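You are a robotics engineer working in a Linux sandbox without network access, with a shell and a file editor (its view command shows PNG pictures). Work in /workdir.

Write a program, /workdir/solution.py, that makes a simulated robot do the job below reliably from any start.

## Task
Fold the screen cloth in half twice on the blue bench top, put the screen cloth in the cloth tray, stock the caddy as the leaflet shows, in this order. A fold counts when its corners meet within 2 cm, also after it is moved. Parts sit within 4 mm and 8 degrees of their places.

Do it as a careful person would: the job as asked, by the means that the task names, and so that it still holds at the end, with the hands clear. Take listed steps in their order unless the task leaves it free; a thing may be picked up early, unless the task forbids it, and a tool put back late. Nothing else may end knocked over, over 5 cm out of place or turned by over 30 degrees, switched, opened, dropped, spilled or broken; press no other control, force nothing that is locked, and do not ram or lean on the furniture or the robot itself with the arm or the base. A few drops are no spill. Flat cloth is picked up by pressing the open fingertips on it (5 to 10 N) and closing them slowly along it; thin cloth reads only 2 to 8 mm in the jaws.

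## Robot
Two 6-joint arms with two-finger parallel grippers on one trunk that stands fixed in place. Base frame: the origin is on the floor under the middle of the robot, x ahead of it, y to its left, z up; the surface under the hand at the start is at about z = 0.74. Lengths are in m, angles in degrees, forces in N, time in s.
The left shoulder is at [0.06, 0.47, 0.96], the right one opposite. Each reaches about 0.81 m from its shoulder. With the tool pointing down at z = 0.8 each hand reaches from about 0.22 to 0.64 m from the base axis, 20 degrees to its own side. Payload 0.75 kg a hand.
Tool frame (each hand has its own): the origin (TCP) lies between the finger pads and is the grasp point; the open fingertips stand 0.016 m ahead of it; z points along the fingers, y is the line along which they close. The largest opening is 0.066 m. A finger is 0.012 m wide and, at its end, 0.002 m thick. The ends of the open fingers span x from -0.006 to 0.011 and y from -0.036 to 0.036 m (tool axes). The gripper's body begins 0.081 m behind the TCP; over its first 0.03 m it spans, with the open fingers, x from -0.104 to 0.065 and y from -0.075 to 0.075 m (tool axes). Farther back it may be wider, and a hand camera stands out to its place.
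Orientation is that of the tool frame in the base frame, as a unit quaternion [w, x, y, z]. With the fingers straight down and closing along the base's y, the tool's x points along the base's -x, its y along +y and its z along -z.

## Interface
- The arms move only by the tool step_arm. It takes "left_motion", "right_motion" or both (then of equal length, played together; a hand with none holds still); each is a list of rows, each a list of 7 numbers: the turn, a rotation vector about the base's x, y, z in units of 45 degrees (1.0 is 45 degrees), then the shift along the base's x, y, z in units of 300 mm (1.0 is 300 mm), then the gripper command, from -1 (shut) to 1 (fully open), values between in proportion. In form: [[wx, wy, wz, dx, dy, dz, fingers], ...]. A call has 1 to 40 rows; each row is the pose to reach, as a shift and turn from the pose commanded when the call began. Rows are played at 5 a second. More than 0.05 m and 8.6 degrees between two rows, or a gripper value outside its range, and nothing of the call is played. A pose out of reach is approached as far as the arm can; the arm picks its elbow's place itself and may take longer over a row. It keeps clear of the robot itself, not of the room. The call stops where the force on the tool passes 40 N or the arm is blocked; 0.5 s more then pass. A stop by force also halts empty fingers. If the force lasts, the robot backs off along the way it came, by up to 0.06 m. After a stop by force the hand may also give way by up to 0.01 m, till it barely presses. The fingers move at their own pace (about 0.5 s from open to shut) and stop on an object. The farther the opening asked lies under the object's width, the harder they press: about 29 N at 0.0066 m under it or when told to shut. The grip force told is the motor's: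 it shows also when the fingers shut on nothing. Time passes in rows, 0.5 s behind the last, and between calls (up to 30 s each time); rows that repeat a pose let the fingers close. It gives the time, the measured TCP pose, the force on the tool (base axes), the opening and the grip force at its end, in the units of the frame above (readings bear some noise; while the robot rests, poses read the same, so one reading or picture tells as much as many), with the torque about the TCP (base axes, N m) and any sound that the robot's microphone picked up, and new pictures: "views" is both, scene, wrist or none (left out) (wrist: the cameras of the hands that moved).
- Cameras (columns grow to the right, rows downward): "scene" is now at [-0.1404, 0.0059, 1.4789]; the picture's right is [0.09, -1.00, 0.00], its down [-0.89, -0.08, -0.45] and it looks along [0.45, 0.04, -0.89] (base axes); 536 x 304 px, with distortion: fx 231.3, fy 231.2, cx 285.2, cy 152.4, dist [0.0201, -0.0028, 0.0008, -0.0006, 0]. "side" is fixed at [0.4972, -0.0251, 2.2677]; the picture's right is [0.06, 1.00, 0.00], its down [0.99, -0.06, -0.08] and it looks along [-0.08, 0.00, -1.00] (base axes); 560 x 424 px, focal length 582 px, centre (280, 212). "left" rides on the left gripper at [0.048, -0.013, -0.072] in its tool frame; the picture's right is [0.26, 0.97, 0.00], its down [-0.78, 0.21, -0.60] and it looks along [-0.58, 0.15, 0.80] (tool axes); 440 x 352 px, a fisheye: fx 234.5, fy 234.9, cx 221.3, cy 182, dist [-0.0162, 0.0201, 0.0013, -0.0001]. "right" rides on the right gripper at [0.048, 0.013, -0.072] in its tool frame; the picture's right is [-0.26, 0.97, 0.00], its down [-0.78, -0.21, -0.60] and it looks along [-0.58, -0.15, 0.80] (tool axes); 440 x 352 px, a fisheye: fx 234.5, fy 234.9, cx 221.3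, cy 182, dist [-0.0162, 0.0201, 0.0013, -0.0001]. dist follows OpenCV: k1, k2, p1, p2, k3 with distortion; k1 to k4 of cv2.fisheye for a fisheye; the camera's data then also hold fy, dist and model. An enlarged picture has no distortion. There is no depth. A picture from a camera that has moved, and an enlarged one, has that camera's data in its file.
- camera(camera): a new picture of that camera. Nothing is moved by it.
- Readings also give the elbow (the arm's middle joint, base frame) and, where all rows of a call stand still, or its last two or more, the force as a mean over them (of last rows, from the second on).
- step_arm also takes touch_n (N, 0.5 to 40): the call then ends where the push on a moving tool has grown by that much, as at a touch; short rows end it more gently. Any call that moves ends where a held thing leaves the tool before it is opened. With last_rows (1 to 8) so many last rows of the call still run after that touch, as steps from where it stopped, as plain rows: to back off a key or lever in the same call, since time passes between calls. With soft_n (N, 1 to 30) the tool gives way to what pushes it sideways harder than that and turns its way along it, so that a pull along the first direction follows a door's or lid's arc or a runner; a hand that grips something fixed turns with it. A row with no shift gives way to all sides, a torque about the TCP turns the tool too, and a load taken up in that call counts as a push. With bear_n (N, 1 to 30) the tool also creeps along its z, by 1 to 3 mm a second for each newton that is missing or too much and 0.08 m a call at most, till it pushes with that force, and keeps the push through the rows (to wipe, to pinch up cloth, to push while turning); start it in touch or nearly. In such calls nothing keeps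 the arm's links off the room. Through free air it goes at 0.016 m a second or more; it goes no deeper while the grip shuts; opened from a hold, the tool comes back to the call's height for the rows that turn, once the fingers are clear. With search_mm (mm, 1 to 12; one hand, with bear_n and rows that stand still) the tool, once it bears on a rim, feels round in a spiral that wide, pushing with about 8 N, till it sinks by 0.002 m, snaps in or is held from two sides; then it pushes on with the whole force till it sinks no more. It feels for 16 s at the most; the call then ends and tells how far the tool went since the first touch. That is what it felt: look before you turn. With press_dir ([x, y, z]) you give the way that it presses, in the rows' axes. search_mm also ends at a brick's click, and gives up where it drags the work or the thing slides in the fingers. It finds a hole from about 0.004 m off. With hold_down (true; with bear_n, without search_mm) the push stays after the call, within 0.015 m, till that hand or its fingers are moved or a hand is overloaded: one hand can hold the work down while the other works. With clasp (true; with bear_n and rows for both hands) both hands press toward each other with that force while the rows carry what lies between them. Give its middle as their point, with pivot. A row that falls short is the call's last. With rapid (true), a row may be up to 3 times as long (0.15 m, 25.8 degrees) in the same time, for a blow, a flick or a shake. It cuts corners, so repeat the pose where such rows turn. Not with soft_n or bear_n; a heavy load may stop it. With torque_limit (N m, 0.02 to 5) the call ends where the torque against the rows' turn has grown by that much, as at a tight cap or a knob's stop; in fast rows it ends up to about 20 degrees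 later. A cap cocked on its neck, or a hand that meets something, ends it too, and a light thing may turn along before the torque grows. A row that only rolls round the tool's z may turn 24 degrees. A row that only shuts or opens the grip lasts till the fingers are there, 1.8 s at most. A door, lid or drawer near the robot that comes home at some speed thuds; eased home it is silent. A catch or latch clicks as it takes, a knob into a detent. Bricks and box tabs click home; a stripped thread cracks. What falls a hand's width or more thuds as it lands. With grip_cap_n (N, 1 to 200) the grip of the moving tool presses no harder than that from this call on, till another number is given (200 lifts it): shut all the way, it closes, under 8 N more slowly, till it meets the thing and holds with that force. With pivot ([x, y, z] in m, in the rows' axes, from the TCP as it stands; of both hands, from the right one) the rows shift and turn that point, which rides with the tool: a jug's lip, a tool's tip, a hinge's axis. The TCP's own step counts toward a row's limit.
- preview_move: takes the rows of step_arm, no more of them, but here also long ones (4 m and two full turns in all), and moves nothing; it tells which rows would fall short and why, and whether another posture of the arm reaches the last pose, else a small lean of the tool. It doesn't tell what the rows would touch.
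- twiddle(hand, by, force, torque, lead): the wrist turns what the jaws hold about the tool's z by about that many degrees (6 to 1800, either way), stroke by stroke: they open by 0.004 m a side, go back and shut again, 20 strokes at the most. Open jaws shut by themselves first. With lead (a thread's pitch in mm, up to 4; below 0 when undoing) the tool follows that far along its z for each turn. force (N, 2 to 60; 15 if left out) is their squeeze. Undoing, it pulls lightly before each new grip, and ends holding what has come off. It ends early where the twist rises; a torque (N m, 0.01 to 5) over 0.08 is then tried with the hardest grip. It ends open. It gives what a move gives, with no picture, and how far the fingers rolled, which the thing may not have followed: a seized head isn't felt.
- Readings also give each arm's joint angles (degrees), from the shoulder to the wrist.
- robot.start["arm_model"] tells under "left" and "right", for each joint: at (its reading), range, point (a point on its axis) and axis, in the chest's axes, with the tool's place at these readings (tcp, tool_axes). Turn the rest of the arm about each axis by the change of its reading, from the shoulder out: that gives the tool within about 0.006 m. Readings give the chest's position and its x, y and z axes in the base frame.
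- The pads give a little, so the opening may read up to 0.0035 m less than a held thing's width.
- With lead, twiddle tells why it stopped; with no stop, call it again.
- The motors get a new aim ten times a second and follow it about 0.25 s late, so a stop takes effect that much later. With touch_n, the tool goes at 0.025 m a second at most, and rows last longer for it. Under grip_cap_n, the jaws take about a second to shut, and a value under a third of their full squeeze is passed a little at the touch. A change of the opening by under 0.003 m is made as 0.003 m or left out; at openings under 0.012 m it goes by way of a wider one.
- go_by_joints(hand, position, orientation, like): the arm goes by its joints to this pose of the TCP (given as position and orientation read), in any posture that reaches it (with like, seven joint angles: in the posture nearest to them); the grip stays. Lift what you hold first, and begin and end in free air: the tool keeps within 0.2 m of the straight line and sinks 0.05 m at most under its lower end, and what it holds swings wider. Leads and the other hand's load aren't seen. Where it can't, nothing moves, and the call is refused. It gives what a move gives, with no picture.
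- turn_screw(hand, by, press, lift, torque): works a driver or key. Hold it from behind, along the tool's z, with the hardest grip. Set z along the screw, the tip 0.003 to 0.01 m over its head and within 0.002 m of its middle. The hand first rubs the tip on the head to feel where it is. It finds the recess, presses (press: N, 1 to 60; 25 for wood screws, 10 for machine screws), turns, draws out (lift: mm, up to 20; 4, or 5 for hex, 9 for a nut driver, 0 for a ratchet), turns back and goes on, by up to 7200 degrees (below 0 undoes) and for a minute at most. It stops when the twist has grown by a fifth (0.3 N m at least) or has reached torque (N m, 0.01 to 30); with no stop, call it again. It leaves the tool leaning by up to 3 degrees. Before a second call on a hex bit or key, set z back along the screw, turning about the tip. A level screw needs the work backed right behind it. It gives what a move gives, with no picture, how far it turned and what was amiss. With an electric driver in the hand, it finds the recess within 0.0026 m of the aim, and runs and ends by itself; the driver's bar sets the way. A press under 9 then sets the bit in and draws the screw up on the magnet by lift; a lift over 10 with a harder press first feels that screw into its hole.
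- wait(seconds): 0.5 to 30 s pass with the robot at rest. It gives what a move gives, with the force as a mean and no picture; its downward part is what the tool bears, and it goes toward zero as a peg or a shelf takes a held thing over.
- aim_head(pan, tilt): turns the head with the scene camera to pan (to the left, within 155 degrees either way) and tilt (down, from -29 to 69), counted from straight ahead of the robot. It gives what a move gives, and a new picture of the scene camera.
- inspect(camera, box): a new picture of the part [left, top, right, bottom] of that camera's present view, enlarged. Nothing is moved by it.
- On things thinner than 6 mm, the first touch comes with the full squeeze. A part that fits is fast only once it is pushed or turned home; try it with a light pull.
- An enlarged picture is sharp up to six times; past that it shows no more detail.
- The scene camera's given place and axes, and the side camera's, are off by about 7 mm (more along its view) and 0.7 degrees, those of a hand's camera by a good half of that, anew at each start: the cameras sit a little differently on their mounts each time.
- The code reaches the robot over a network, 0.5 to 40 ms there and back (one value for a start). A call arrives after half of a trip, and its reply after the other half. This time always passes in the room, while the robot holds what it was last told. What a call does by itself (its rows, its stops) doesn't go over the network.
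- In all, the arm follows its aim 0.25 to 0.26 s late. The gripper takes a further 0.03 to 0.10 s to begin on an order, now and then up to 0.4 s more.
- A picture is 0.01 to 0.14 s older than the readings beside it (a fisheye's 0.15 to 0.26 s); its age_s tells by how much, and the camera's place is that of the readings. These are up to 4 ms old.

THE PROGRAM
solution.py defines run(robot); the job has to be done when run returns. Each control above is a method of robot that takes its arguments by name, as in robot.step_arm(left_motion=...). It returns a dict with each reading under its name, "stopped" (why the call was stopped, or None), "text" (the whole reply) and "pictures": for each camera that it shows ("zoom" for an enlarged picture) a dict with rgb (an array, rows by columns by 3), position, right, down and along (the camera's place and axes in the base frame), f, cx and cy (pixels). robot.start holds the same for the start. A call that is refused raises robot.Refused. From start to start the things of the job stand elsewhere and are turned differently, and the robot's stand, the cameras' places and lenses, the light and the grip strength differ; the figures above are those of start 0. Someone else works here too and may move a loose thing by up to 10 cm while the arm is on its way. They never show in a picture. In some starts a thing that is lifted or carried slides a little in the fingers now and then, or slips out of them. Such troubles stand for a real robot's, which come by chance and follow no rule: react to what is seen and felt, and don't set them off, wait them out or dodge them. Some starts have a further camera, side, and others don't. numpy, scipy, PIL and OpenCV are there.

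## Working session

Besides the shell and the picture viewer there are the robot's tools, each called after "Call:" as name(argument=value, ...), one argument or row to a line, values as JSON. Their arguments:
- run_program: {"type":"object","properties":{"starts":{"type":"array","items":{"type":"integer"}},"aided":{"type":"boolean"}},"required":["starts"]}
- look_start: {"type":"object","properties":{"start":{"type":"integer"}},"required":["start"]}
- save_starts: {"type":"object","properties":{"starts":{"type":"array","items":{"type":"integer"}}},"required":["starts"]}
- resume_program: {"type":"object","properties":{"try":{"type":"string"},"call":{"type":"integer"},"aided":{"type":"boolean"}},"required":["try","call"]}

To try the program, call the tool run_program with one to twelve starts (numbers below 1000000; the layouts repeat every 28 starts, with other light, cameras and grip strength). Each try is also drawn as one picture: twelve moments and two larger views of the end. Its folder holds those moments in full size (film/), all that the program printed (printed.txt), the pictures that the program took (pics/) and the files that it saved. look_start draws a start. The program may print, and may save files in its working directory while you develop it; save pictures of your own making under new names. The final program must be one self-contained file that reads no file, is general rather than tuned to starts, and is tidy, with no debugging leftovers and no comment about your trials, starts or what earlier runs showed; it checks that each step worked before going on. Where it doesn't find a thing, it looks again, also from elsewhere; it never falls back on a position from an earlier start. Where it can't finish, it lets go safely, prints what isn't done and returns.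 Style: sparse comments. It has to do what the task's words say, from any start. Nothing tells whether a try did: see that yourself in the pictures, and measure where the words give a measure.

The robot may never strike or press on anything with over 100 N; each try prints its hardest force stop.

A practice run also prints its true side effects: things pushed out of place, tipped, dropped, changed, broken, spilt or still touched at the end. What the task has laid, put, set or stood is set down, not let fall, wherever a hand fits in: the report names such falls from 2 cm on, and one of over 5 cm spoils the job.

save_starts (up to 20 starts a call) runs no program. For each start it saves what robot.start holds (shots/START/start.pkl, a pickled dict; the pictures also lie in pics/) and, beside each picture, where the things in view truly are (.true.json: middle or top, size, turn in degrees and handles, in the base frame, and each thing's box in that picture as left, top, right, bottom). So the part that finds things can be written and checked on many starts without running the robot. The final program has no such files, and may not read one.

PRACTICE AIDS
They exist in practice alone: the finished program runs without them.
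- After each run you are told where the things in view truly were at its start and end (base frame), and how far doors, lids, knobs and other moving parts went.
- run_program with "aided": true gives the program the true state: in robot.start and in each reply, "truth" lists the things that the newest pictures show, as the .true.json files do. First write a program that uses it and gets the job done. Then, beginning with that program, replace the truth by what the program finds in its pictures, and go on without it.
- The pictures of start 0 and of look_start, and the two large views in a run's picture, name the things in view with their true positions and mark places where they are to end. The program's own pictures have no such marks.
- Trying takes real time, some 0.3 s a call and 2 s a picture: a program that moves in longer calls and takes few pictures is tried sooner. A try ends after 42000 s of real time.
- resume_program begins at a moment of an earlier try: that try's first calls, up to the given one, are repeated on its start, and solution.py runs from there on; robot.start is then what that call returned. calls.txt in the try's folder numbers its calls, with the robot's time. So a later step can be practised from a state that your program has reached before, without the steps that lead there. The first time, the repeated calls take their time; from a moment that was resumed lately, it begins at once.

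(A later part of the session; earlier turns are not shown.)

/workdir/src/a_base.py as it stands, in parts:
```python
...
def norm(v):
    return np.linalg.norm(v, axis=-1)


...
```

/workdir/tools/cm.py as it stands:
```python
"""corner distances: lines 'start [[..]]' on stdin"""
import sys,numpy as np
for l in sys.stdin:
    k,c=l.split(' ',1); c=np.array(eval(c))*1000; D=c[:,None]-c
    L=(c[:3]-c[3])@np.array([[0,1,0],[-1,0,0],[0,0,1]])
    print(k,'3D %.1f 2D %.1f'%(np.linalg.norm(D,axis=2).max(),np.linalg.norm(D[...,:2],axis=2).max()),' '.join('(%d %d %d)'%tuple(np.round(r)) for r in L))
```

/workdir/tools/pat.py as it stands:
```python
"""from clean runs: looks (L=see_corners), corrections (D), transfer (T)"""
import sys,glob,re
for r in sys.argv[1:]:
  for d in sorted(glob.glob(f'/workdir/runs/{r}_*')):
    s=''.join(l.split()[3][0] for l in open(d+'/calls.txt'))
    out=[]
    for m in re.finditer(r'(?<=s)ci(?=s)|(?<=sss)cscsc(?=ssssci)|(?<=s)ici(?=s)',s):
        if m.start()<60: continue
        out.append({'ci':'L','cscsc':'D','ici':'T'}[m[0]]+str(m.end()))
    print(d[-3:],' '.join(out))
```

Call:
run_program(
  starts=[534,535,536,537,538,539,540,541,542,543,544,545],
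)

```text
start 534: the program ran to its end; ended at 446 s after 297 calls; force stops 0; side effects: none; picture: runs/283_start534/film.png
truly, at the start (base frame, m): screen cloth middle [0.481, -0.008, 0.741], its own corners [[0.313, 0.12, 0.741], [0.352, -0.175, 0.741], [0.647, -0.131, 0.742], [0.608, 0.154, 0.741]], 100% lying open; blue bench top top [0.585, -0.025, 0.74], turned -90.0 degrees; cloth tray inside top [0.435, 0.31, 0.744], turned -90.0 degrees; cleaning caddy middle [0.577, -0.279, 0.754], turned -90.0 degrees; solvent bottle middle [0.414, -0.362, 0.793], turned -158.0 degrees; screen spray middle [0.302, -0.28, 0.794], turned 130.0 degrees; finger cot tube middle [0.563, -0.492, 0.775], turned -1.0 degrees; air blower middle [0.291, -0.413, 0.794], turned 99.0 degrees; swab tube middle [0.467, -0.485, 0.783], turned -121.0 degrees; lens brush middle [0.428, -0.276, 0.78], turned -69.0 degrees; inspection torch middle [0.362, -0.579, 0.782], turned 43.0 degrees; sticker tub middle [0.374, -0.207, 0.769], turned -63.0 degrees; cloth tray middle [0.435, 0.31, 0.752], turned -90.0 degrees; leaflet middle [0.816, -0.284, 0.873], turned -89.0 degrees
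truly, at the end (base frame, m): screen cloth middle [0.435, 0.31, 0.749], its own corners [[0.513, 0.243, 0.745], [0.51, 0.242, 0.758], [0.506, 0.253, 0.759], [0.502, 0.244, 0.745]], 26% lying open; blue bench top top [0.585, -0.025, 0.74], turned -90.0 degrees; cloth tray inside top [0.435, 0.31, 0.744], turned -90.0 degrees; cleaning caddy middle [0.577, -0.279, 0.754], turned -90.0 degrees; solvent bottle middle [0.609, -0.191, 0.798], turned -179.0 degrees; screen spray middle [0.608, -0.251, 0.799], turned 113.0 degrees; finger cot tube middle [0.61, -0.305, 0.78], turned 58.0 degrees; air blower middle [0.61, -0.365, 0.799], turned 95.0 degrees; swab tube middle [0.543, -0.192, 0.788], turned -89.0 degrees; lens brush middle [0.542, -0.251, 0.785], turned -23.0 degrees; inspection torch middle [0.544, -0.305, 0.787], turned 80.0 degrees; sticker tub middle [0.545, -0.365, 0.774], turned -89.0 degrees; cloth tray middle [0.435, 0.31, 0.752], turned -90.0 degrees

start 535: the program ran to its end; ended at 440 s after 275 calls; force stops 0; side effects: none; picture: runs/283_start535/film.png
truly, at the start (base frame, m): screen cloth middle [0.457, 0.018, 0.741], its own corners [[0.303, 0.163, 0.741], [0.311, -0.135, 0.741], [0.61, -0.122, 0.742], [0.6, 0.167, 0.741]], 100% lying open; blue bench top top [0.585, -0.025, 0.74], turned -90.0 degrees; cloth tray inside top [0.435, 0.31, 0.744], turned -90.0 degrees; cleaning caddy middle [0.546, -0.325, 0.754], turned -91.0 degrees; solvent bottle middle [0.39, -0.497, 0.793], turned -140.0 degrees; screen spray middle [0.364, -0.224, 0.794], turned -172.0 degrees; finger cot tube middle [0.261, -0.328, 0.775], turned -76.0 degrees; air blower middle [0.297, -0.207, 0.794], turned 120.0 degrees; swab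 tube middle [0.429, -0.283, 0.783], turned -7.0 degrees; lens brush middle [0.446, -0.42, 0.78], turned -14.0 degrees; inspection torch middle [0.323, -0.293, 0.782], turned -31.0 degrees; sticker tub middle [0.348, -0.408, 0.769], turned 25.0 degrees; leaflet middle [0.792, -0.257, 0.873], turned -87.0 degrees; cloth tray middle [0.435, 0.31, 0.752], turned -90.0 degrees
truly, at the end (base frame, m): screen cloth middle [0.438, 0.321, 0.748], its own corners [[0.507, 0.254, 0.746], [0.511, 0.254, 0.756], [0.513, 0.259, 0.756], [0.504, 0.255, 0.745]], 26% lying open; blue bench top top [0.585, -0.025, 0.74], turned -90.0 degrees; cloth tray inside top [0.435, 0.31, 0.744], turned -90.0 degrees; cleaning caddy middle [0.546, -0.325, 0.754], turned -91.0 degrees; solvent bottle middle [0.578, -0.238, 0.798], turned -76.0 degrees; screen spray middle [0.577, -0.297, 0.799], turned 167.0 degrees; finger cot tube middle [0.576, -0.352, 0.78], turned -58.0 degrees; air blower middle [0.575, -0.412, 0.799], turned 81.0 degrees; swab tube middle [0.515, -0.237, 0.788], turned -7.0 degrees; lens brush middle [0.512, -0.296, 0.785], turned 49.0 degrees; inspection torch middle [0.512, -0.349, 0.787], turned -49.0 degrees; sticker tub middle [0.51, -0.41, 0.774], turned 19.0 degrees; cloth tray middle [0.435, 0.31, 0.752], turned -90.0 degrees

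start 536: the program ran to its end; ended at 510 s after 310 calls; force stops 0; side effects: none; picture: runs/283_start536/film.png
truly, at the start (base frame, m): screen cloth middle [0.408, 0.162, 0.741], its own corners [[0.249, 0.301, 0.741], [0.268, 0.004, 0.741], [0.566, 0.028, 0.742], [0.545, 0.316, 0.741]], 100% lying open; blue bench top top [0.535, 0.125, 0.74], turned -90.0 degrees; cloth tray inside top [0.385, 0.46, 0.744], turned -90.0 degrees; cleaning caddy middle [0.465, -0.237, 0.754], turned -92.0 degrees; solvent bottle middle [0.212, -0.112, 0.793], turned -21.0 degrees; screen spray middle [0.48, -0.032, 0.794], turned -90.0 degrees; finger cot tube middle [0.293, -0.414, 0.775], turned 147.0 degrees; air blower middle [0.338, -0.203, 0.794], turned -84.0 degrees; swab tube middle [0.289, -0.329, 0.783], turned 60.0 degrees; lens brush middle [0.314, -0.14, 0.78], turned -93.0 degrees; inspection torch middle [0.256, -0.038, 0.782], turned 156.0 degrees; sticker tub middle [0.225, -0.371, 0.769], turned -43.0 degrees
truly, at the end (base frame, m): screen cloth middle [0.38, 0.482, 0.748], its own corners [[0.448, 0.408, 0.747], [0.443, 0.406, 0.756], [0.444, 0.409, 0.757], [0.445, 0.411, 0.745]], 26% lying open; blue bench top top [0.535, 0.125, 0.74], turned -90.0 degrees; cloth tray inside top [0.385, 0.46, 0.744], turned -90.0 degrees; cleaning caddy middle [0.465, -0.237, 0.754], turned -92.0 degrees; solvent bottle middle [0.497, -0.151, 0.798], turned 89.0 degrees; screen spray middle [0.496, -0.21, 0.799], turned -114.0 degrees; finger cot tube middle [0.495, -0.263, 0.78], turned -160.0 degrees; air blower middle [0.493, -0.323, 0.799], turned -127.0 degrees; swab tube middle [0.433, -0.149, 0.788], turned 72.0 degrees; lens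 brush middle [0.431, -0.206, 0.785], turned -81.0 degrees; inspection torch middle [0.43, -0.262, 0.787], turned 120.0 degrees; sticker tub middle [0.43, -0.322, 0.774], turned -34.0 degrees; cloth tray middle [0.385, 0.46, 0.752], turned -90.0 degrees; red lead middle [0.342, -0.815, 0.742]; red power plug middle [0.49, -0.78, 0.745], turned -90.0 degrees; red usb plug middle [0.488, -0.85, 0.744], turned -90.0 degrees

start 537: the program ran to its end; ended at 487 s after 296 calls; force stops 0; side effects: none; picture: runs/283_start537/film.png
truly, at the start (base frame, m): screen cloth middle [0.521, -0.015, 0.741], its own corners [[0.369, 0.131, 0.741], [0.374, -0.166, 0.741], [0.672, -0.156, 0.742], [0.665, 0.132, 0.741]], 100% lying open; blue bench top top [0.635, -0.025, 0.74], turned -90.0 degrees; cloth tray inside top [0.485, 0.31, 0.744], turned -90.0 degrees; cleaning caddy middle [0.605, -0.385, 0.754], turned -91.0 degrees; solvent bottle middle [0.486, -0.205, 0.793], turned -89.0 degrees; screen spray middle [0.385, -0.201, 0.794], turned -32.0 degrees; finger cot tube middle [0.404, -0.441, 0.775], turned -43.0 degrees; air blower middle [0.486, -0.332, 0.794], turned 82.0 degrees; swab tube middle [0.344, -0.476, 0.783], turned 170.0 degrees; lens brush middle [0.526, -0.542, 0.78], turned -161.0 degrees; inspection torch middle [0.494, -0.4, 0.782], turned 153.0 degrees; sticker tub middle [0.381, -0.376, 0.769], turned -63.0 degrees; cloth tray middle [0.485, 0.31, 0.752], turned -90.0 degrees; leaflet middle [0.833, -0.283, 0.873], turned -96.0 degrees
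truly, at the end (base frame, m): screen cloth middle [0.474, 0.331, 0.748], its own corners [[0.535, 0.251, 0.746], [0.534, 0.249, 0.757], [0.539, 0.264, 0.76], [0.528, 0.254, 0.745]], 26% lying open; blue bench top top [0.635, -0.025, 0.74], turned -90.0 degrees; cloth tray inside top [0.485, 0.31, 0.744], turned -90.0 degrees; cleaning caddy middle [0.605, -0.385, 0.754], turned -91.0 degrees; solvent bottle middle [0.637, -0.297, 0.798], turned -130.0 degrees; screen spray middle [0.635, -0.356, 0.799], turned -61.0 degrees; finger cot tube middle [0.635, -0.41, 0.78], turned 8.0 degrees; air blower middle [0.636, -0.472, 0.799], turned 14.0 degrees; swab tube middle [0.572, -0.297, 0.788], turned -172.0 degrees; lens brush middle [0.571, -0.356, 0.785], turned -79.0 degrees; inspection torch middle [0.572, -0.41, 0.787], turned 151.0 degrees; sticker tub middle [0.571, -0.471, 0.774], turned -79.0 degrees; cloth tray middle [0.485, 0.31, 0.752], turned -90.0 degrees

start 538: the program ran to its end; ended at 485 s after 315 calls; force stops 0; side effects: none; picture: runs/283_start538/film.png
truly, at the start (base frame, m): screen cloth middle [0.444, 0.119, 0.741], its own corners [[0.29, 0.263, 0.741], [0.299, -0.034, 0.741], [0.597, -0.02, 0.742], [0.587, 0.268, 0.741]], 100% lying open; blue bench top top [0.585, 0.075, 0.74], turned -90.0 degrees; cloth tray inside top [0.435, 0.41, 0.744], turned -90.0 degrees; cleaning caddy middle [0.524, -0.254, 0.754], turned -99.0 degrees; solvent bottle middle [0.371, -0.22, 0.793], turned -8.0 degrees; screen spray middle [0.424, -0.088, 0.794], turned -69.0 degrees; finger cot tube middle [0.331, -0.1, 0.775], turned 79.0 degrees; air blower middle [0.31, -0.399, 0.794], turned 13.0 degrees; swab tube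 middle [0.398, -0.156, 0.783], turned -130.0 degrees; lens brush middle [0.26, -0.294, 0.78], turned 160.0 degrees; inspection torch middle [0.283, -0.069, 0.782], turned -93.0 degrees; sticker tub middle [0.288, -0.167, 0.769], turned 164.0 degrees; leaflet middle [0.778, -0.099, 0.873], turned -98.0 degrees; cloth tray middle [0.435, 0.41, 0.752], turned -90.0 degrees
truly, at the end (base frame, m): screen cloth middle [0.432, 0.431, 0.748], its own corners [[0.504, 0.36, 0.747], [0.499, 0.358, 0.757], [0.496, 0.363, 0.76], [0.499, 0.363, 0.745]], 27% lying open; blue bench top top [0.585, 0.075, 0.74], turned -90.0 degrees; cloth tray inside top [0.435, 0.41, 0.744], turned -90.0 degrees; cleaning caddy middle [0.524, -0.254, 0.754], turned -99.0 degrees; solvent bottle middle [0.567, -0.172, 0.798], turned 14.0 degrees; screen spray middle [0.559, -0.231, 0.799], turned -90.0 degrees; finger cot tube middle [0.549, -0.284, 0.78], turned 147.0 degrees; air blower middle [0.54, -0.343, 0.799], turned 12.0 degrees; swab tube middle [0.504, -0.162, 0.788], turned -138.0 degrees; lens brush middle [0.494, -0.22, 0.785], turned 179.0 degrees; inspection torch middle [0.486, -0.274, 0.787], turned -129.0 degrees; sticker tub middle [0.478, -0.333, 0.774], turned 130.0 degrees; cloth tray middle [0.435, 0.41, 0.752], turned -90.0 degrees; red lead middle [0.392, -0.865, 0.742]; red power plug middle [0.54, -0.83, 0.745], turned -90.0 degrees

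start 539: the program ran to its end; ended at 437 s after 280 calls; force stops 0; side effects: none; picture: runs/283_start539/film.png
truly, at the start (base frame, m): screen cloth middle [0.418, 0.014, 0.741], its own corners [[0.25, 0.142, 0.741], [0.289, -0.153, 0.741], [0.584, -0.109, 0.742], [0.545, 0.177, 0.741]], 100% lying open; blue bench top top [0.535, -0.025, 0.74], turned -90.0 degrees; cloth tray inside top [0.385, 0.31, 0.744], turned -90.0 degrees; cleaning caddy middle [0.491, -0.402, 0.754], turned -100.0 degrees; solvent bottle middle [0.251, -0.336, 0.793], turned -157.0 degrees; screen spray middle [0.341, -0.402, 0.794], turned 72.0 degrees; finger cot tube middle [0.331, -0.223, 0.775], turned -139.0 degrees; air blower middle [0.351, -0.326, 0.794], turned -103.0 degrees; swab tube middle [0.206, -0.4, 0.783], turned 161.0 degrees; lens brush middle [0.498, -0.223, 0.78], turned -71.0 degrees; inspection torch middle [0.243, -0.488, 0.782], turned -122.0 degrees; sticker tub middle [0.27, -0.187, 0.769], turned 3.0 degrees; cloth tray middle [0.385, 0.31, 0.752], turned -90.0 degrees; leaflet middle [0.755, -0.314, 0.873], turned -88.0 degrees
truly, at the end (base frame, m): screen cloth middle [0.386, 0.318, 0.748], its own corners [[0.455, 0.247, 0.747], [0.459, 0.245, 0.75], [0.461, 0.26, 0.755], [0.448, 0.249, 0.745]], 27% lying open; blue bench top top [0.535, -0.025, 0.74], turned -90.0 degrees; cloth tray inside top [0.385, 0.31, 0.744], turned -90.0 degrees; cleaning caddy middle [0.491, -0.402, 0.754], turned -100.0 degrees; solvent bottle middle [0.535, -0.32, 0.798], turned -145.0 degrees; screen spray middle [0.525, -0.379, 0.799], turned 68.0 degrees; finger cot tube middle [0.518, -0.431, 0.78], turned -137.0 degrees; air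 blower middle [0.506, -0.491, 0.799], turned -131.0 degrees; swab tube middle [0.472, -0.31, 0.788], turned 177.0 degrees; lens brush middle [0.463, -0.367, 0.785], turned -36.0 degrees; inspection torch middle [0.453, -0.42, 0.787], turned -110.0 degrees; sticker tub middle [0.444, -0.481, 0.774], turned -53.0 degrees; cloth tray middle [0.385, 0.31, 0.752], turned -90.0 degrees

start 540: the program ran to its end; ended at 482 s after 300 calls; force stops 0; side effects: none; picture: runs/283_start540/film.png
truly, at the start (base frame, m): screen cloth middle [0.482, 0.098, 0.741], its own corners [[0.336, 0.251, 0.741], [0.329, -0.047, 0.741], [0.627, -0.049, 0.742], [0.632, 0.239, 0.741]], 99% lying open; blue bench top top [0.585, 0.075, 0.74], turned -90.0 degrees; cloth tray inside top [0.435, 0.41, 0.744], turned -90.0 degrees; cleaning caddy middle [0.576, -0.251, 0.754], turned -91.0 degrees; solvent bottle middle [0.423, -0.086, 0.793], turned 175.0 degrees; screen spray middle [0.421, -0.44, 0.794], turned -120.0 degrees; finger cot tube middle [0.366, -0.113, 0.775], turned -19.0 degrees; air blower middle [0.34, -0.398, 0.794], turned -88.0 degrees; swab tube middle [0.439, -0.245, 0.783], turned -105.0 degrees; lens brush middle [0.369, -0.183, 0.78], turned 39.0 degrees; inspection torch middle [0.273, -0.37, 0.782], turned 85.0 degrees; sticker tub middle [0.299, -0.183, 0.769], turned -180.0 degrees
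truly, at the end (base frame, m): screen cloth middle [0.435, 0.417, 0.748], its own corners [[0.506, 0.345, 0.747], [0.504, 0.343, 0.757], [0.506, 0.357, 0.76], [0.499, 0.348, 0.745]], 27% lying open; blue bench top top [0.585, 0.075, 0.74], turned -90.0 degrees; cloth tray inside top [0.435, 0.41, 0.744], turned -90.0 degrees; cleaning caddy middle [0.576, -0.251, 0.754], turned -91.0 degrees; solvent bottle middle [0.609, -0.162, 0.798], turned 147.0 degrees; screen spray middle [0.606, -0.223, 0.799], turned -100.0 degrees; finger cot tube middle [0.607, -0.276, 0.78], turned -9.0 degrees; air blower middle [0.605, -0.338, 0.799], turned -89.0 degrees; swab tube middle [0.543, -0.163, 0.788], turned -104.0 degrees; lens brush middle [0.542, -0.222, 0.785], turned 61.0 degrees; inspection torch middle [0.542, -0.276, 0.787], turned 81.0 degrees; sticker tub middle [0.541, -0.336, 0.774], turned 144.0 degrees; cloth tray middle [0.435, 0.41, 0.752], turned -90.0 degrees; red lead middle [0.392, -0.865, 0.742]; red power plug middle [0.54, -0.83, 0.745], turned -90.0 degrees

start 541: the program ran to its end; ended at 443 s after 272 calls; force stops 0; side effects: none; picture: runs/283_start541/film.png
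truly, at the start (base frame, m): screen cloth middle [0.484, 0.059, 0.741], its own corners [[0.342, 0.216, 0.741], [0.327, -0.082, 0.741], [0.625, -0.092, 0.742], [0.638, 0.196, 0.741]], 100% lying open; blue bench top top [0.585, 0.025, 0.74], turned -90.0 degrees; cloth tray inside top [0.435, 0.36, 0.744], turned -90.0 degrees; cleaning caddy middle [0.507, -0.409, 0.754], turned -89.0 degrees; solvent bottle middle [0.352, -0.357, 0.793], turned -1.0 degrees; screen spray middle [0.339, -0.222, 0.794], turned 50.0 degrees; finger cot tube middle [0.291, -0.343, 0.775], turned -10.0 degrees; air blower middle [0.602, -0.226, 0.794], turned 103.0 degrees; swab tube middle [0.274, -0.485, 0.783], turned -42.0 degrees; lens brush middle [0.284, -0.113, 0.78], turned 97.0 degrees; inspection torch middle [0.351, -0.512, 0.782], turned 6.0 degrees; sticker tub middle [0.36, -0.142, 0.769], turned -89.0 degrees; cloth tray middle [0.435, 0.36, 0.752], turned -90.0 degrees; leaflet middle [0.771, -0.227, 0.873], turned -97.0 degrees
truly, at the end (base frame, m): screen cloth middle [0.434, 0.369, 0.748], its own corners [[0.505, 0.298, 0.746], [0.505, 0.296, 0.756], [0.506, 0.309, 0.76], [0.498, 0.3, 0.745]], 27% lying open; blue bench top top [0.585, 0.025, 0.74], turned -90.0 degrees; cloth tray inside top [0.435, 0.36, 0.744], turned -90.0 degrees; cleaning caddy middle [0.507, -0.409, 0.754], turned -89.0 degrees; solvent bottle middle [0.535, -0.321, 0.798], turned 35.0 degrees; screen spray middle [0.537, -0.379, 0.799], turned 18.0 degrees; finger cot tube middle [0.538, -0.433, 0.78], turned 15.0 degrees; air blower middle [0.54, -0.495, 0.799], turned 76.0 degrees; swab tube middle [0.471, -0.321, 0.788], turned -18.0 degrees; lens brush middle [0.473, -0.382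, 0.785], turned 111.0 degrees; inspection torch middle [0.475, -0.435, 0.787], turned 20.0 degrees; sticker tub middle [0.474, -0.496, 0.774], turned -141.0 degrees; cloth tray middle [0.435, 0.36, 0.752], turned -90.0 degrees; red lead middle [0.392, -0.915, 0.742]

start 542: the program ran to its end; ended at 449 s after 285 calls; force stops 0; side effects: none; picture: runs/283_start542/film.png
truly, at the start (base frame, m): screen cloth middle [0.427, 0.119, 0.741], its own corners [[0.254, 0.241, 0.741], [0.304, -0.053, 0.741], [0.598, 0.002, 0.742], [0.548, 0.286, 0.741]], 100% lying open; blue bench top top [0.585, 0.075, 0.74], turned -90.0 degrees; cloth tray inside top [0.435, 0.41, 0.744], turned -90.0 degrees; cleaning caddy middle [0.546, -0.3, 0.754], turned 111.0 degrees; solvent bottle middle [0.306, -0.212, 0.793], turned 126.0 degrees; screen spray middle [0.442, -0.128, 0.794], turned 157.0 degrees; finger cot tube middle [0.386, -0.201, 0.775], turned 99.0 degrees; air blower middle [0.305, -0.398, 0.794], turned 1.0 degrees; swab tube middle [0.361, -0.3, 0.783], turned -80.0 degrees; lens brush middle [0.324, -0.114, 0.78], turned -101.0 degrees; inspection torch middle [0.319, -0.469, 0.782], turned -78.0 degrees; sticker tub middle [0.269, -0.044, 0.769], turned -130.0 degrees; cloth tray middle [0.435, 0.41, 0.752], turned -90.0 degrees
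truly, at the end (base frame, m): screen cloth middle [0.436, 0.43, 0.748], its own corners [[0.507, 0.36, 0.747], [0.501, 0.357, 0.756], [0.501, 0.364, 0.76], [0.503, 0.362, 0.745]], 26% lying open; blue bench top top [0.585, 0.075, 0.74], turned -90.0 degrees; cloth tray inside top [0.435, 0.41, 0.744], turned -90.0 degrees; cleaning caddy middle [0.546, -0.3, 0.754], turned 111.0 degrees; solvent bottle middle [0.549, -0.392, 0.798], turned 49.0 degrees; screen spray middle [0.527, -0.339, 0.799], turned 131.0 degrees; finger cot tube middle [0.507, -0.288, 0.78], turned 142.0 degrees; air blower middle [0.486, -0.232, 0.799], turned -26.0 degrees; swab tube middle [0.609, -0.368, 0.788], turned -98.0 degrees; lens brush middle [0.588, -0.315, 0.785], turned 162.0 degrees; inspection torch middle [0.569, -0.263, 0.787], turned -57.0 degrees; sticker tub middle [0.547, -0.207, 0.774], turned -164.0 degrees; cloth tray middle [0.435, 0.41, 0.752], turned -90.0 degrees; red lead middle [0.392, -0.865, 0.742]; red power plug middle [0.54, -0.83, 0.745], turned -90.0 degrees

start 543: the program ran to its end; ended at 443 s after 275 calls; force stops 0; side effects: none; picture: runs/283_start543/film.png
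truly, at the start (base frame, m): screen cloth middle [0.395, 0.195, 0.741], its own corners [[0.235, 0.333, 0.741], [0.256, 0.036, 0.741], [0.554, 0.062, 0.742], [0.531, 0.35, 0.741]], 100% lying open; blue bench top top [0.535, 0.175, 0.74], turned -90.0 degrees; cloth tray inside top [0.385, 0.51, 0.744], turned -90.0 degrees; cleaning caddy middle [0.422, -0.049, 0.754], turned -177.0 degrees; solvent bottle middle [0.464, -0.297, 0.793], turned -41.0 degrees; screen spray middle [0.249, -0.109, 0.794], turned -102.0 degrees; finger cot tube middle [0.285, -0.393, 0.775], turned -169.0 degrees; air blower middle [0.25, -0.183, 0.794], turned -151.0 degrees; swab tube middle [0.261, -0.28, 0.783], turned -174.0 degrees; lens brush middle [0.224, -0.006, 0.78], turned 94.0 degrees; inspection torch middle [0.389, -0.315, 0.782], turned -103.0 degrees; sticker tub middle [0.361, -0.199, 0.769], turned 160.0 degrees
truly, at the end (base frame, m): screen cloth middle [0.384, 0.521, 0.748], its own corners [[0.456, 0.451, 0.746], [0.454, 0.45, 0.757], [0.456, 0.461, 0.76], [0.449, 0.453, 0.745]], 26% lying open; blue bench top top [0.535, 0.175, 0.74], turned -90.0 degrees; cloth tray inside top [0.385, 0.51, 0.744], turned -90.0 degrees; cleaning caddy middle [0.422, -0.049, 0.754], turned -177.0 degrees; solvent bottle middle [0.511, -0.077, 0.798], turned -43.0 degrees; screen spray middle [0.452, -0.08, 0.799], turned -120.0 degrees; finger cot tube middle [0.398, -0.081, 0.78], turned -159.0 degrees; air blower middle [0.339, -0.083, 0.799], turned -123.0 degrees; swab tube middle [0.508, -0.011, 0.788], turned 117.0 degrees; lens brush middle [0.448, -0.013, 0.785], turned -67.0 degrees; inspection torch middle [0.396, -0.017, 0.787], turned -73.0 degrees; sticker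 tub middle [0.336, -0.019, 0.774], turned 177.0 degrees; cloth tray middle [0.385, 0.51, 0.752], turned -90.0 degrees; red lead middle [0.342, -0.765, 0.742]; red power plug middle [0.49, -0.73, 0.745], turned -90.0 degrees; red usb plug middle [0.488, -0.8, 0.744], turned -90.0 degrees

start 544: the program ran to its end; ended at 439 s after 284 calls; force stops 0; side effects: none; picture: runs/283_start544/film.png
truly, at the start (base frame, m): screen cloth middle [0.349, 0.152, 0.741], its own corners [[0.192, 0.293, 0.741], [0.207, -0.004, 0.741], [0.505, 0.016, 0.742], [0.488, 0.304, 0.741]], 100% lying open; blue bench top top [0.535, 0.125, 0.74], turned -90.0 degrees; cloth tray inside top [0.385, 0.46, 0.744], turned -90.0 degrees; cleaning caddy middle [0.508, -0.132, 0.754], turned -95.0 degrees; solvent bottle middle [0.233, -0.319, 0.793], turned -108.0 degrees; screen spray middle [0.429, -0.371, 0.794], turned -19.0 degrees; finger cot tube middle [0.327, -0.307, 0.775], turned -68.0 degrees; air blower middle [0.236, -0.238, 0.794], turned 32.0 degrees; swab tube middle [0.372, -0.219, 0.783], turned -176.0 degrees; lens brush middle [0.336, -0.16, 0.78], turned -105.0 degrees; inspection torch middle [0.222, -0.15, 0.782], turned -155.0 degrees; sticker tub middle [0.344, -0.044, 0.769], turned -70.0 degrees; leaflet middle [0.711, -0.136, 0.873], turned -91.0 degrees
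truly, at the end (base frame, m): screen cloth middle [0.382, 0.467, 0.748], its own corners [[0.456, 0.397, 0.746], [0.454, 0.395, 0.757], [0.451, 0.408, 0.76], [0.446, 0.398, 0.745]], 27% lying open; blue bench top top [0.535, 0.125, 0.74], turned -90.0 degrees; cloth tray inside top [0.385, 0.46, 0.744], turned -90.0 degrees; cleaning caddy middle [0.508, -0.132, 0.754], turned -95.0 degrees; solvent bottle middle [0.547, -0.048, 0.798], turned -178.0 degrees; screen spray middle [0.54, -0.107, 0.799], turned 3.0 degrees; finger cot tube middle [0.537, -0.159, 0.78], turned -46.0 degrees; air blower middle [0.531, -0.221, 0.799], turned 48.0 degrees; swab tube middle [0.481, -0.042, 0.788], turned -169.0 degrees; lens brush middle [0.477, -0.1, 0.785], turned -122.0 degrees; inspection torch middle [0.471, -0.153, 0.787], turned -138.0 degrees; sticker tub middle [0.468, -0.214, 0.774], turned -93.0 degrees; cloth tray middle [0.385, 0.46, 0.752], turned -90.0 degrees; red lead middle [0.342, -0.815, 0.742]; red power plug middle [0.49, -0.78, 0.745], turned -90.0 degrees; red usb plug middle [0.488, -0.85, 0.744], turned -90.0 degrees

start 545: the program ran to its end; ended at 436 s after 273 calls; force stops 0; side effects: none; picture: runs/283_start545/film.png
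truly, at the start (base frame, m): screen cloth middle [0.431, 0.151, 0.741], its own corners [[0.252, 0.264, 0.741], [0.317, -0.027, 0.741], [0.608, 0.043, 0.742], [0.543, 0.324, 0.741]], 100% lying open; blue bench top top [0.535, 0.125, 0.74], turned -90.0 degrees; cloth tray inside top [0.385, 0.46, 0.744], turned -90.0 degrees; cleaning caddy middle [0.472, -0.172, 0.754], turned -92.0 degrees; solvent bottle middle [0.342, -0.077, 0.793], turned -86.0 degrees; screen spray middle [0.337, -0.431, 0.794], turned -49.0 degrees; finger cot tube middle [0.345, -0.168, 0.775], turned -21.0 degrees; air blower middle [0.256, -0.334, 0.794], turned 72.0 degrees; swab tube middle [0.23, -0.096, 0.783], turned 22.0 degrees; lens brush middle [0.288, -0.23, 0.78], turned -86.0 degrees; inspection torch middle [0.328, -0.281, 0.782], turned 94.0 degrees; sticker tub middle [0.421, -0.399, 0.769], turned 11.0 degrees
truly, at the end (base frame, m): screen cloth middle [0.386, 0.485, 0.748], its own corners [[0.451, 0.409, 0.747], [0.451, 0.408, 0.748], [0.45, 0.414, 0.76], [0.449, 0.412, 0.745]], 26% lying open; blue bench top top [0.535, 0.125, 0.74], turned -90.0 degrees; cloth tray inside top [0.385, 0.46, 0.744], turned -90.0 degrees; cleaning caddy middle [0.472, -0.172, 0.754], turned -92.0 degrees; solvent bottle middle [0.506, -0.087, 0.798], turned -70.0 degrees; screen spray middle [0.504, -0.146, 0.799], turned -21.0 degrees; finger cot tube middle [0.502, -0.2, 0.78], turned -6.0 degrees; air blower middle [0.499, -0.259, 0.799], turned 63.0 degrees; swab tube middle [0.442, -0.084, 0.788], turned 52.0 degrees; lens brush middle [0.438, -0.142, 0.785], turned -62.0 degrees; inspection torch middle [0.437, -0.195, 0.787], turned 95.0 degrees; sticker tub middle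 [0.435, -0.257, 0.774], turned 30.0 degrees; cloth tray middle [0.385, 0.46, 0.752], turned -90.0 degrees; red lead middle [0.342, -0.815, 0.742]; red power plug middle [0.49, -0.78, 0.745], turned -90.0 degrees; red usb plug middle [0.488, -0.85, 0.744], turned -90.0 degrees
```

```bash
cd /workdir && python3 tools/cm.py <<'E'
534 [[0.513, 0.243, 0.745], [0.51, 0.242, 0.758], [0.506, 0.253, 0.759], [0.502, 0.244, 0.745]]
535 [[0.507, 0.254, 0.746], [0.511, 0.254, 0.756], [0.513, 0.259, 0.756], [0.504, 0.255, 0.745]]
536 [[0.448, 0.408, 0.747], [0.443, 0.406, 0.756], [0.444, 0.409, 0.757], [0.445, 0.411, 0.745]]
537 [[0.535, 0.251, 0.746], [0.534, 0.249, 0.757], [0.539, 0.264, 0.76], [0.528, 0.254, 0.745]]
538 [[0.504, 0.36, 0.747], [0.499, 0.358, 0.757], [0.496, 0.363, 0.76], [0.499, 0.363, 0.745]]
539 [[0.455, 0.247, 0.747], [0.459, 0.245, 0.75], [0.461, 0.26, 0.755], [0.448, 0.249, 0.745]]
540 [[0.506, 0.345, 0.747], [0.504, 0.343, 0.757], [0.506, 0.357, 0.76], [0.499, 0.348, 0.745]]
541 [[0.505, 0.298, 0.746], [0.505, 0.296, 0.756], [0.506, 0.309, 0.76], [0.498, 0.3, 0.745]]
542 [[0.507, 0.36, 0.747], [0.501, 0.357, 0.756], [0.501, 0.364, 0.76], [0.503, 0.362, 0.745]]
543 [[0.456, 0.451, 0.746], [0.454, 0.45, 0.757], [0.456, 0.461, 0.76], [0.449, 0.453, 0.745]]
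544 [[0.456, 0.397, 0.746], [0.454, 0.395, 0.757], [0.451, 0.408, 0.76], [0.446, 0.398, 0.745]]
545 [[0.451, 0.409, 0.747], [0.451, 0.408, 0.748], [0.45, 0.414, 0.76], [0.449, 0.412, 0.745]]
E
cat > tools/pm.py <<'E'
"""part offsets: lines 'start cx cy yaw x y x y ...' (mm; solvent spray cots blower swab brush torch sticker)"""
import sys,numpy as np
H=np.array([[u,v] for v in (31,-34.5) for u in (-88.2,-28.9,25.4,86.65)])
for l in sys.stdin:
    k,cx,cy,yaw,*p=map(float,l.split()); a=np.radians(yaw); R=np.array([[np.cos(a),-np.sin(a)],[np.sin(a),np.cos(a)]])
    d=np.linalg.norm((np.reshape(p,(8,2))-[cx,cy])@R-H,axis=1); print(int(k),d.round(1),'max %.1f'%d.max())
E
python3 tools/pm.py <<'E'
534 577 -279 -90 609 -191 608 -251 610 -305 610 -365 543 -192 542 -251 544 -305 545 -365
535 546 -325 -91 578 -238 577 -297 576 -352 575 -412 515 -237 512 -296 512 -349 510 -410
536 465 -237 -92 497 -151 496 -210 495 -263 493 -323 433 -149 431 -206 430 -262 430 -322
537 605 -385 -91 637 -297 635 -356 635 -410 636 -472 572 -297 571 -356 572 -410 571 -471
538 524 -254 -99 567 -172 559 -231 549 -284 540 -343 504 -162 494 -220 486 -274 478 -333
539 491 -402 -100 535 -320 525 -379 518 -431 506 -491 472 -310 463 -367 453 -420 444 -481
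540 576 -251 -91 609 -162 606 -223 607 -276 605 -338 543 -163 542 -222 542 -276 541 -336
541 507 -409 -89 535 -321 537 -379 538 -433 540 -495 471 -321 473 -382 475 -435 474 -496
542 546 -300 111 549 -392 527 -339 507 -288 486 -232 609 -368 588 -315 569 -263 547 -207
543 422 -49 -177 511 -77 452 -80 398 -81 339 -83 508 -11 448 -13 396 -17 336 -19
544 508 -132 -95 547 -48 540 -107 537 -159 531 -221 481 -42 477 -100 471 -153 468 -214
545 472 -172 -92 506 -87 504 -146 502 -200 499 -259 442 -84 438 -142 437 -195 435 -257
E
cat runs/283_*/printed.txt; python3 tools/pat.py 283
```

```text
534 3D 18.6 2D 12.2 (1 11 0) (2 8 13) (-9 4 14)
535 3D 14.8 2D 9.8 (1 3 1) (1 7 11) (-4 9 11)
536 3D 12.2 2D 5.4 (3 3 2) (5 -2 11) (2 -1 12)
537 3D 21.1 2D 15.8 (3 7 1) (5 6 12) (-10 11 15)
538 3D 15.6 2D 8.5 (3 5 2) (5 0 12) (0 -3 15)
539 3D 19.7 2D 17.0 (2 7 2) (4 11 5) (-11 13 10)
540 3D 18.8 2D 14.1 (3 7 2) (5 5 12) (-9 7 15)
541 3D 19.2 2D 13.0 (2 7 1) (4 7 11) (-9 8 15)
542 3D 15.3 2D 7.2 (2 4 2) (5 -2 11) (-2 -2 15)
543 3D 18.4 2D 11.2 (2 7 1) (3 5 12) (-8 7 15)
544 3D 18.7 2D 13.3 (1 10 1) (3 8 12) (-10 5 15)
545 3D 15.2 2D 6.1 (3 2 2) (4 2 3) (-2 1 15)
534 [1.  0.9 2.1 2.1 1.3 1.  1.6 2.6] max 2.6
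535 [0.8 0.6 1.2 0.5 2.1 0.5 1.2 1. ] max 2.1
536 [2.3 1.3 0.5 1.7 1.5 1.1 0.9 2.5] max 2.5
537 [0.6 1.6 1.1 1.5 0.8 0.5 1.9 2. ] max 2.0
538 [1.4 0.7 1.6 1.8 0.6 0.4 0.3 2. ] max 2.0
539 [1.9 1.5 1.7 1.8 0.9 1.1 1.1 2.1] max 2.1
540 [1.4 1.5 1.  0.5 0.8 0.5 1.  1.4] max 1.5
541 [1.6 0.7 1.  0.5 0.4 1.6 2.1 0.2] max 2.1
542 [1.5 1.  1.1 1.8 2.1 0.7 0.9 0.3] max 2.1
543 [1.8 1.6 0.4 2.4 1.1 1.1 1.6 2.3] max 2.4
544 [1.2 1.8 1.1 0.3 0.9 0.9 1.4 2.3] max 2.3
545 [2.1 1.8 1.5 1.2 1.9 0.5 1.2 0.6] max 2.1
534 L100 L107 T111 T128 L131 L139
535 L91 L99 T103 T120 L123 L131
536 L63 L121 L129 T133 T150 L153 L160
537 L62 L119 L127 T131 T149 L152 L160
538 L109 L117 T121 T138 L141 L148
539 L95 L103 T107 T124 L127 L136
540 L114 L124 T128 T145 L148 L157
541 L88 L96 T100 T118 L121 L130
542 L94 L104 T108 T125 L128 L136
543 L94 L102 T106 T123 L126 L134
544 L91 L100 T104 T121 L124 L132
545 L97 L105 T109 T126 L129 L137
```

```bash
cd /workdir; for r in 243 244; do d=$(ls -d runs/${r}_*); echo $d; awk '/^def restore/{f=1} f' $d/solution.py | tail -n +7; cat $d/log.txt | cut -c1-170 | head -40; done; ls runs/244_*/
```

```text
runs/243_start473
def slide_caddy(rig, bench, needed, pin):
    arm=rig.arms['right']
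    web = min(bench.caddy[:2] + spun([[-0.088, -0.002], [0.087, -0.002]], bench.caddy[2]), key=lambda xy: norm(needed[:, :2] - xy).min())
    heading = min(bench.caddy[2] + np.array([0, 180]), key=lambda heading: abs(wrap(heading - arm.outward(web))))
    start = fingers_at(arm, web, CADDY_TOP - BENCH - 0.011, heading)
    corner=bench.caddy[:2]+spun([0.12,0.0625],bench.caddy[2])
    travel(rig, start, TRAVEL, {"right": 0.06})
    rig.move({"right": [raised(start, 0.025), start]}, pace=0.01)
    rig.grip({"right": 0.0}, rows=3, rest=2, grip_cap_n=200)
    L=rig.arms['left']
    go(rig,{'left':[fingers_at(L,corner+[-0.06,0.13],z,-65) for z in (0.15,0.03)]},{'left':0.066},rest=2)
    def look(tag,z):
        v=rig.wrist('left'); c=v.pixel(at(corner,BENCH+z)); c=np.clip(c,[75,60],[365,292])
        cv2.imwrite('t_%s.png'%tag,rig.wrist('left',np.r_[c-[75,60],c+[75,60]]).rgb[...,::-1].astype(np.uint8)); st(rig,tag,'right'); log(rig.robot.T['cleaning caddy'])
    look('a',0.01)
    save('hook',bench,start,corner)
    rig.move({'right':raised(start,0.03)},pace=0.005,rest=3); look('b',0.025)
    rig.move({'right':raised(start,0.08)},pace=0.005,rest=3); look('c',0.07)
    rig.move({'right':raised(start,0.0)},pace=0.005,rest=3)
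    raise Failed('end')
N tray #27 [1. 0.] 0.23800000000000007
N parts #31 caddy 0.18 [ 1. -1.] 0.78/3 0.75/2 0.75/4 0.83/2 0.81/3 0.68/1 0.83/3 0.76/1
a # 40 right [ 0.51  -0.165  0.77  74.487  0.145  0.012] gap 0.0229 F [6.8, 4.8, 6.0] 21.3
{'name': 'cleaning caddy', 'centre': [0.483, -0.249, 0.754], 'size': [0.24, 0.125, 0.028], 'yaw': 74.0, 'tilt': 0, 'foot_top_z': [0.74, 0.768]}
SAVE hook 41
b # 44 right [ 0.507 -0.167  0.792 74.988 -1.159  0.38 ] gap 0.0229 F [1.1, -1.1, -15.3] 21.0
{'name': 'cleaning caddy', 'centre': [0.481, -0.251, 0.766], 'size': [0.24, 0.125, 0.028], 'yaw': 75.0, 'tilt': 6, 'foot_top_z': [0.74, 0.793]}
MOVED call 45 sticker tub [0.337, -0.151, 0.769] [0.347, -0.152, 0.769]
c # 47 right [ 0.508 -0.169  0.836 74.029 -1.75   1.312] gap 0.0229 F [3.7, 1.4, -17.3] 21.1
{'name': 'cleaning caddy', 'centre': [0.481, -0.249, 0.792], 'size': [0.24, 0.125, 0.028], 'yaw': 73.0, 'tilt': 19, 'foot_top_z': [0.74, 0.845]}
FAILED #48 end
STOP call 49 stopped in row 2 (right hand): the force on the tool changed by as much as was asked; the commanded pose now lies on the row's line, as far along as the tool
R cloth max 407 xy 407 off (53 -353 -2) | parts true [-181.6  -59.1] z-29 t0 true [-163.2  161.2] z-29 t0 true [-231.5 -243.7] z-29 t0 true [-100.6 -230.6] z-29 t0 true [
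runs/244_start473
FROM='243'
def run(robot):
    rig,bench,start,corner=restore(robot,'hook'); L=rig.arms['left']
    def look(tag,z):
        v=rig.wrist('left'); c=v.pixel(at(corner,BENCH+z)); c=np.clip(c,[110,88],[330,264])
        cv2.imwrite('t_%s.png'%tag,rig.wrist('left',np.r_[c-[110,88],c+[110,88]]).rgb[...,::-1].astype(np.uint8)); st(rig,tag); log(rig.robot.T['cleaning caddy']['foot_top_z'])
    rig.move({'right':raised(start,0.085)},pace=0.005,rest=3)
    # pinch the tent just under the corner
    go(rig,{'left':[fingers_at(L,corner+[-0.02,0.05],0.07,-60),fingers_at(L,corner+[-0.003,0.004],0.035,-60)]},{'left':0.05},pace=0.006,rest=2); look('a',0.06)
    rig.grip({'left':0.0},rows=3,rest=2,grip_cap_n=200); look('b',0.06)
    p=rig.pose('left')
    for tag,d in (('c',[0,-0.005,-0.03]),('d',[-0.02,0.04,0.0]),('e',[-0.02,0.05,0.06]),('f',[0,0.01,0.13])):
        rig.move({'left':p+[*d,0,0,0]},pace=0.005,rest=5); look(tag,0.06)
a # 4 left [  0.457  -0.112   0.814 -59.718  38.252   2.45 ] gap 0.0499 F [-4.8, 11.7, 11.5] 0.1
a # 4 right [ 0.51  -0.168  0.849 73.832 -1.019  0.174] gap 0.0229 F [7.5, 1.0, -16.3] 20.5
[0.74, 0.858]
b # 7 left [  0.456  -0.114   0.814 -58.759  38.71    1.642] gap 0.0025 F [-12.0, 20.3, 11.5] 21.8
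b # 7 right [ 0.511 -0.169  0.849 73.983 -1.225 -0.103] gap 0.0229 F [4.7, -0.5, -17.5] 21.1
[0.74, 0.859]
c # 10 left [  0.463  -0.125   0.814 -57.619  41.413   1.168] gap 0.0025 F [-13.1, 21.2, 18.7] 21.2
c # 10 right [ 0.514 -0.173  0.85  73.396 -1.543 -0.733] gap 0.0229 F [6.8, 0.4, -18.3] 20.9
[0.74, 0.86]
d # 13 left [  0.435  -0.08    0.826 -59.456  40.256   1.772] gap 0.0025 F [13.3, -21.8, -1.2] 20.5
d # 13 right [ 0.501 -0.154  0.851 75.396 -0.206  0.848] gap 0.0229 F [2.2, 7.2, -14.0] 21.0
[0.74, 0.861]
e # 16 left [  0.43   -0.064   0.86  -59.425  37.818   1.65 ] gap 0.0025 F [16.2, -26.2, -10.3] 20.9
e # 16 right [ 0.498 -0.145  0.862 74.968  1.278  0.694] gap 0.0229 F [-2.9, 9.2, -7.0] 20.6
[0.74, 0.874]
STOP call 17 stopped in row 20 (left hand): the force on the tool passed its limit at 40 N (the readings are from after the stop); the commanded pose is now the measured 
f # 19 left [  0.455  -0.089   0.901 -58.527  34.039   1.886] gap 0.0025 F [12.5, -15.8, 3.1] 21.0
f # 19 right [ 0.512 -0.158  0.881 72.903  2.247 -1.422] gap 0.0242 F [4.1, 4.6, -0.7] 21.0
[0.74, 0.902]
calls.txt
film
film.png
k_003l.pkl
k_004l.pkl
k_006l.pkl
k_007l.pkl
k_009l.pkl
k_010l.pkl
k_012l.pkl
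k_013l.pkl
k_015l.pkl
k_016l.pkl
k_018l.pkl
k_019l.pkl
log.txt
pics
printed.txt
s_003l.png
s_004l.png
s_006l.png
s_007l.png
s_009l.png
s_010l.png
s_012l.png
s_013l.png
s_015l.png
s_016l.png
s_018l.png
s_019l.png
solution.py
t_a.png
t_b.png
t_c.png
t_d.png
t_e.png
t_f.png
```

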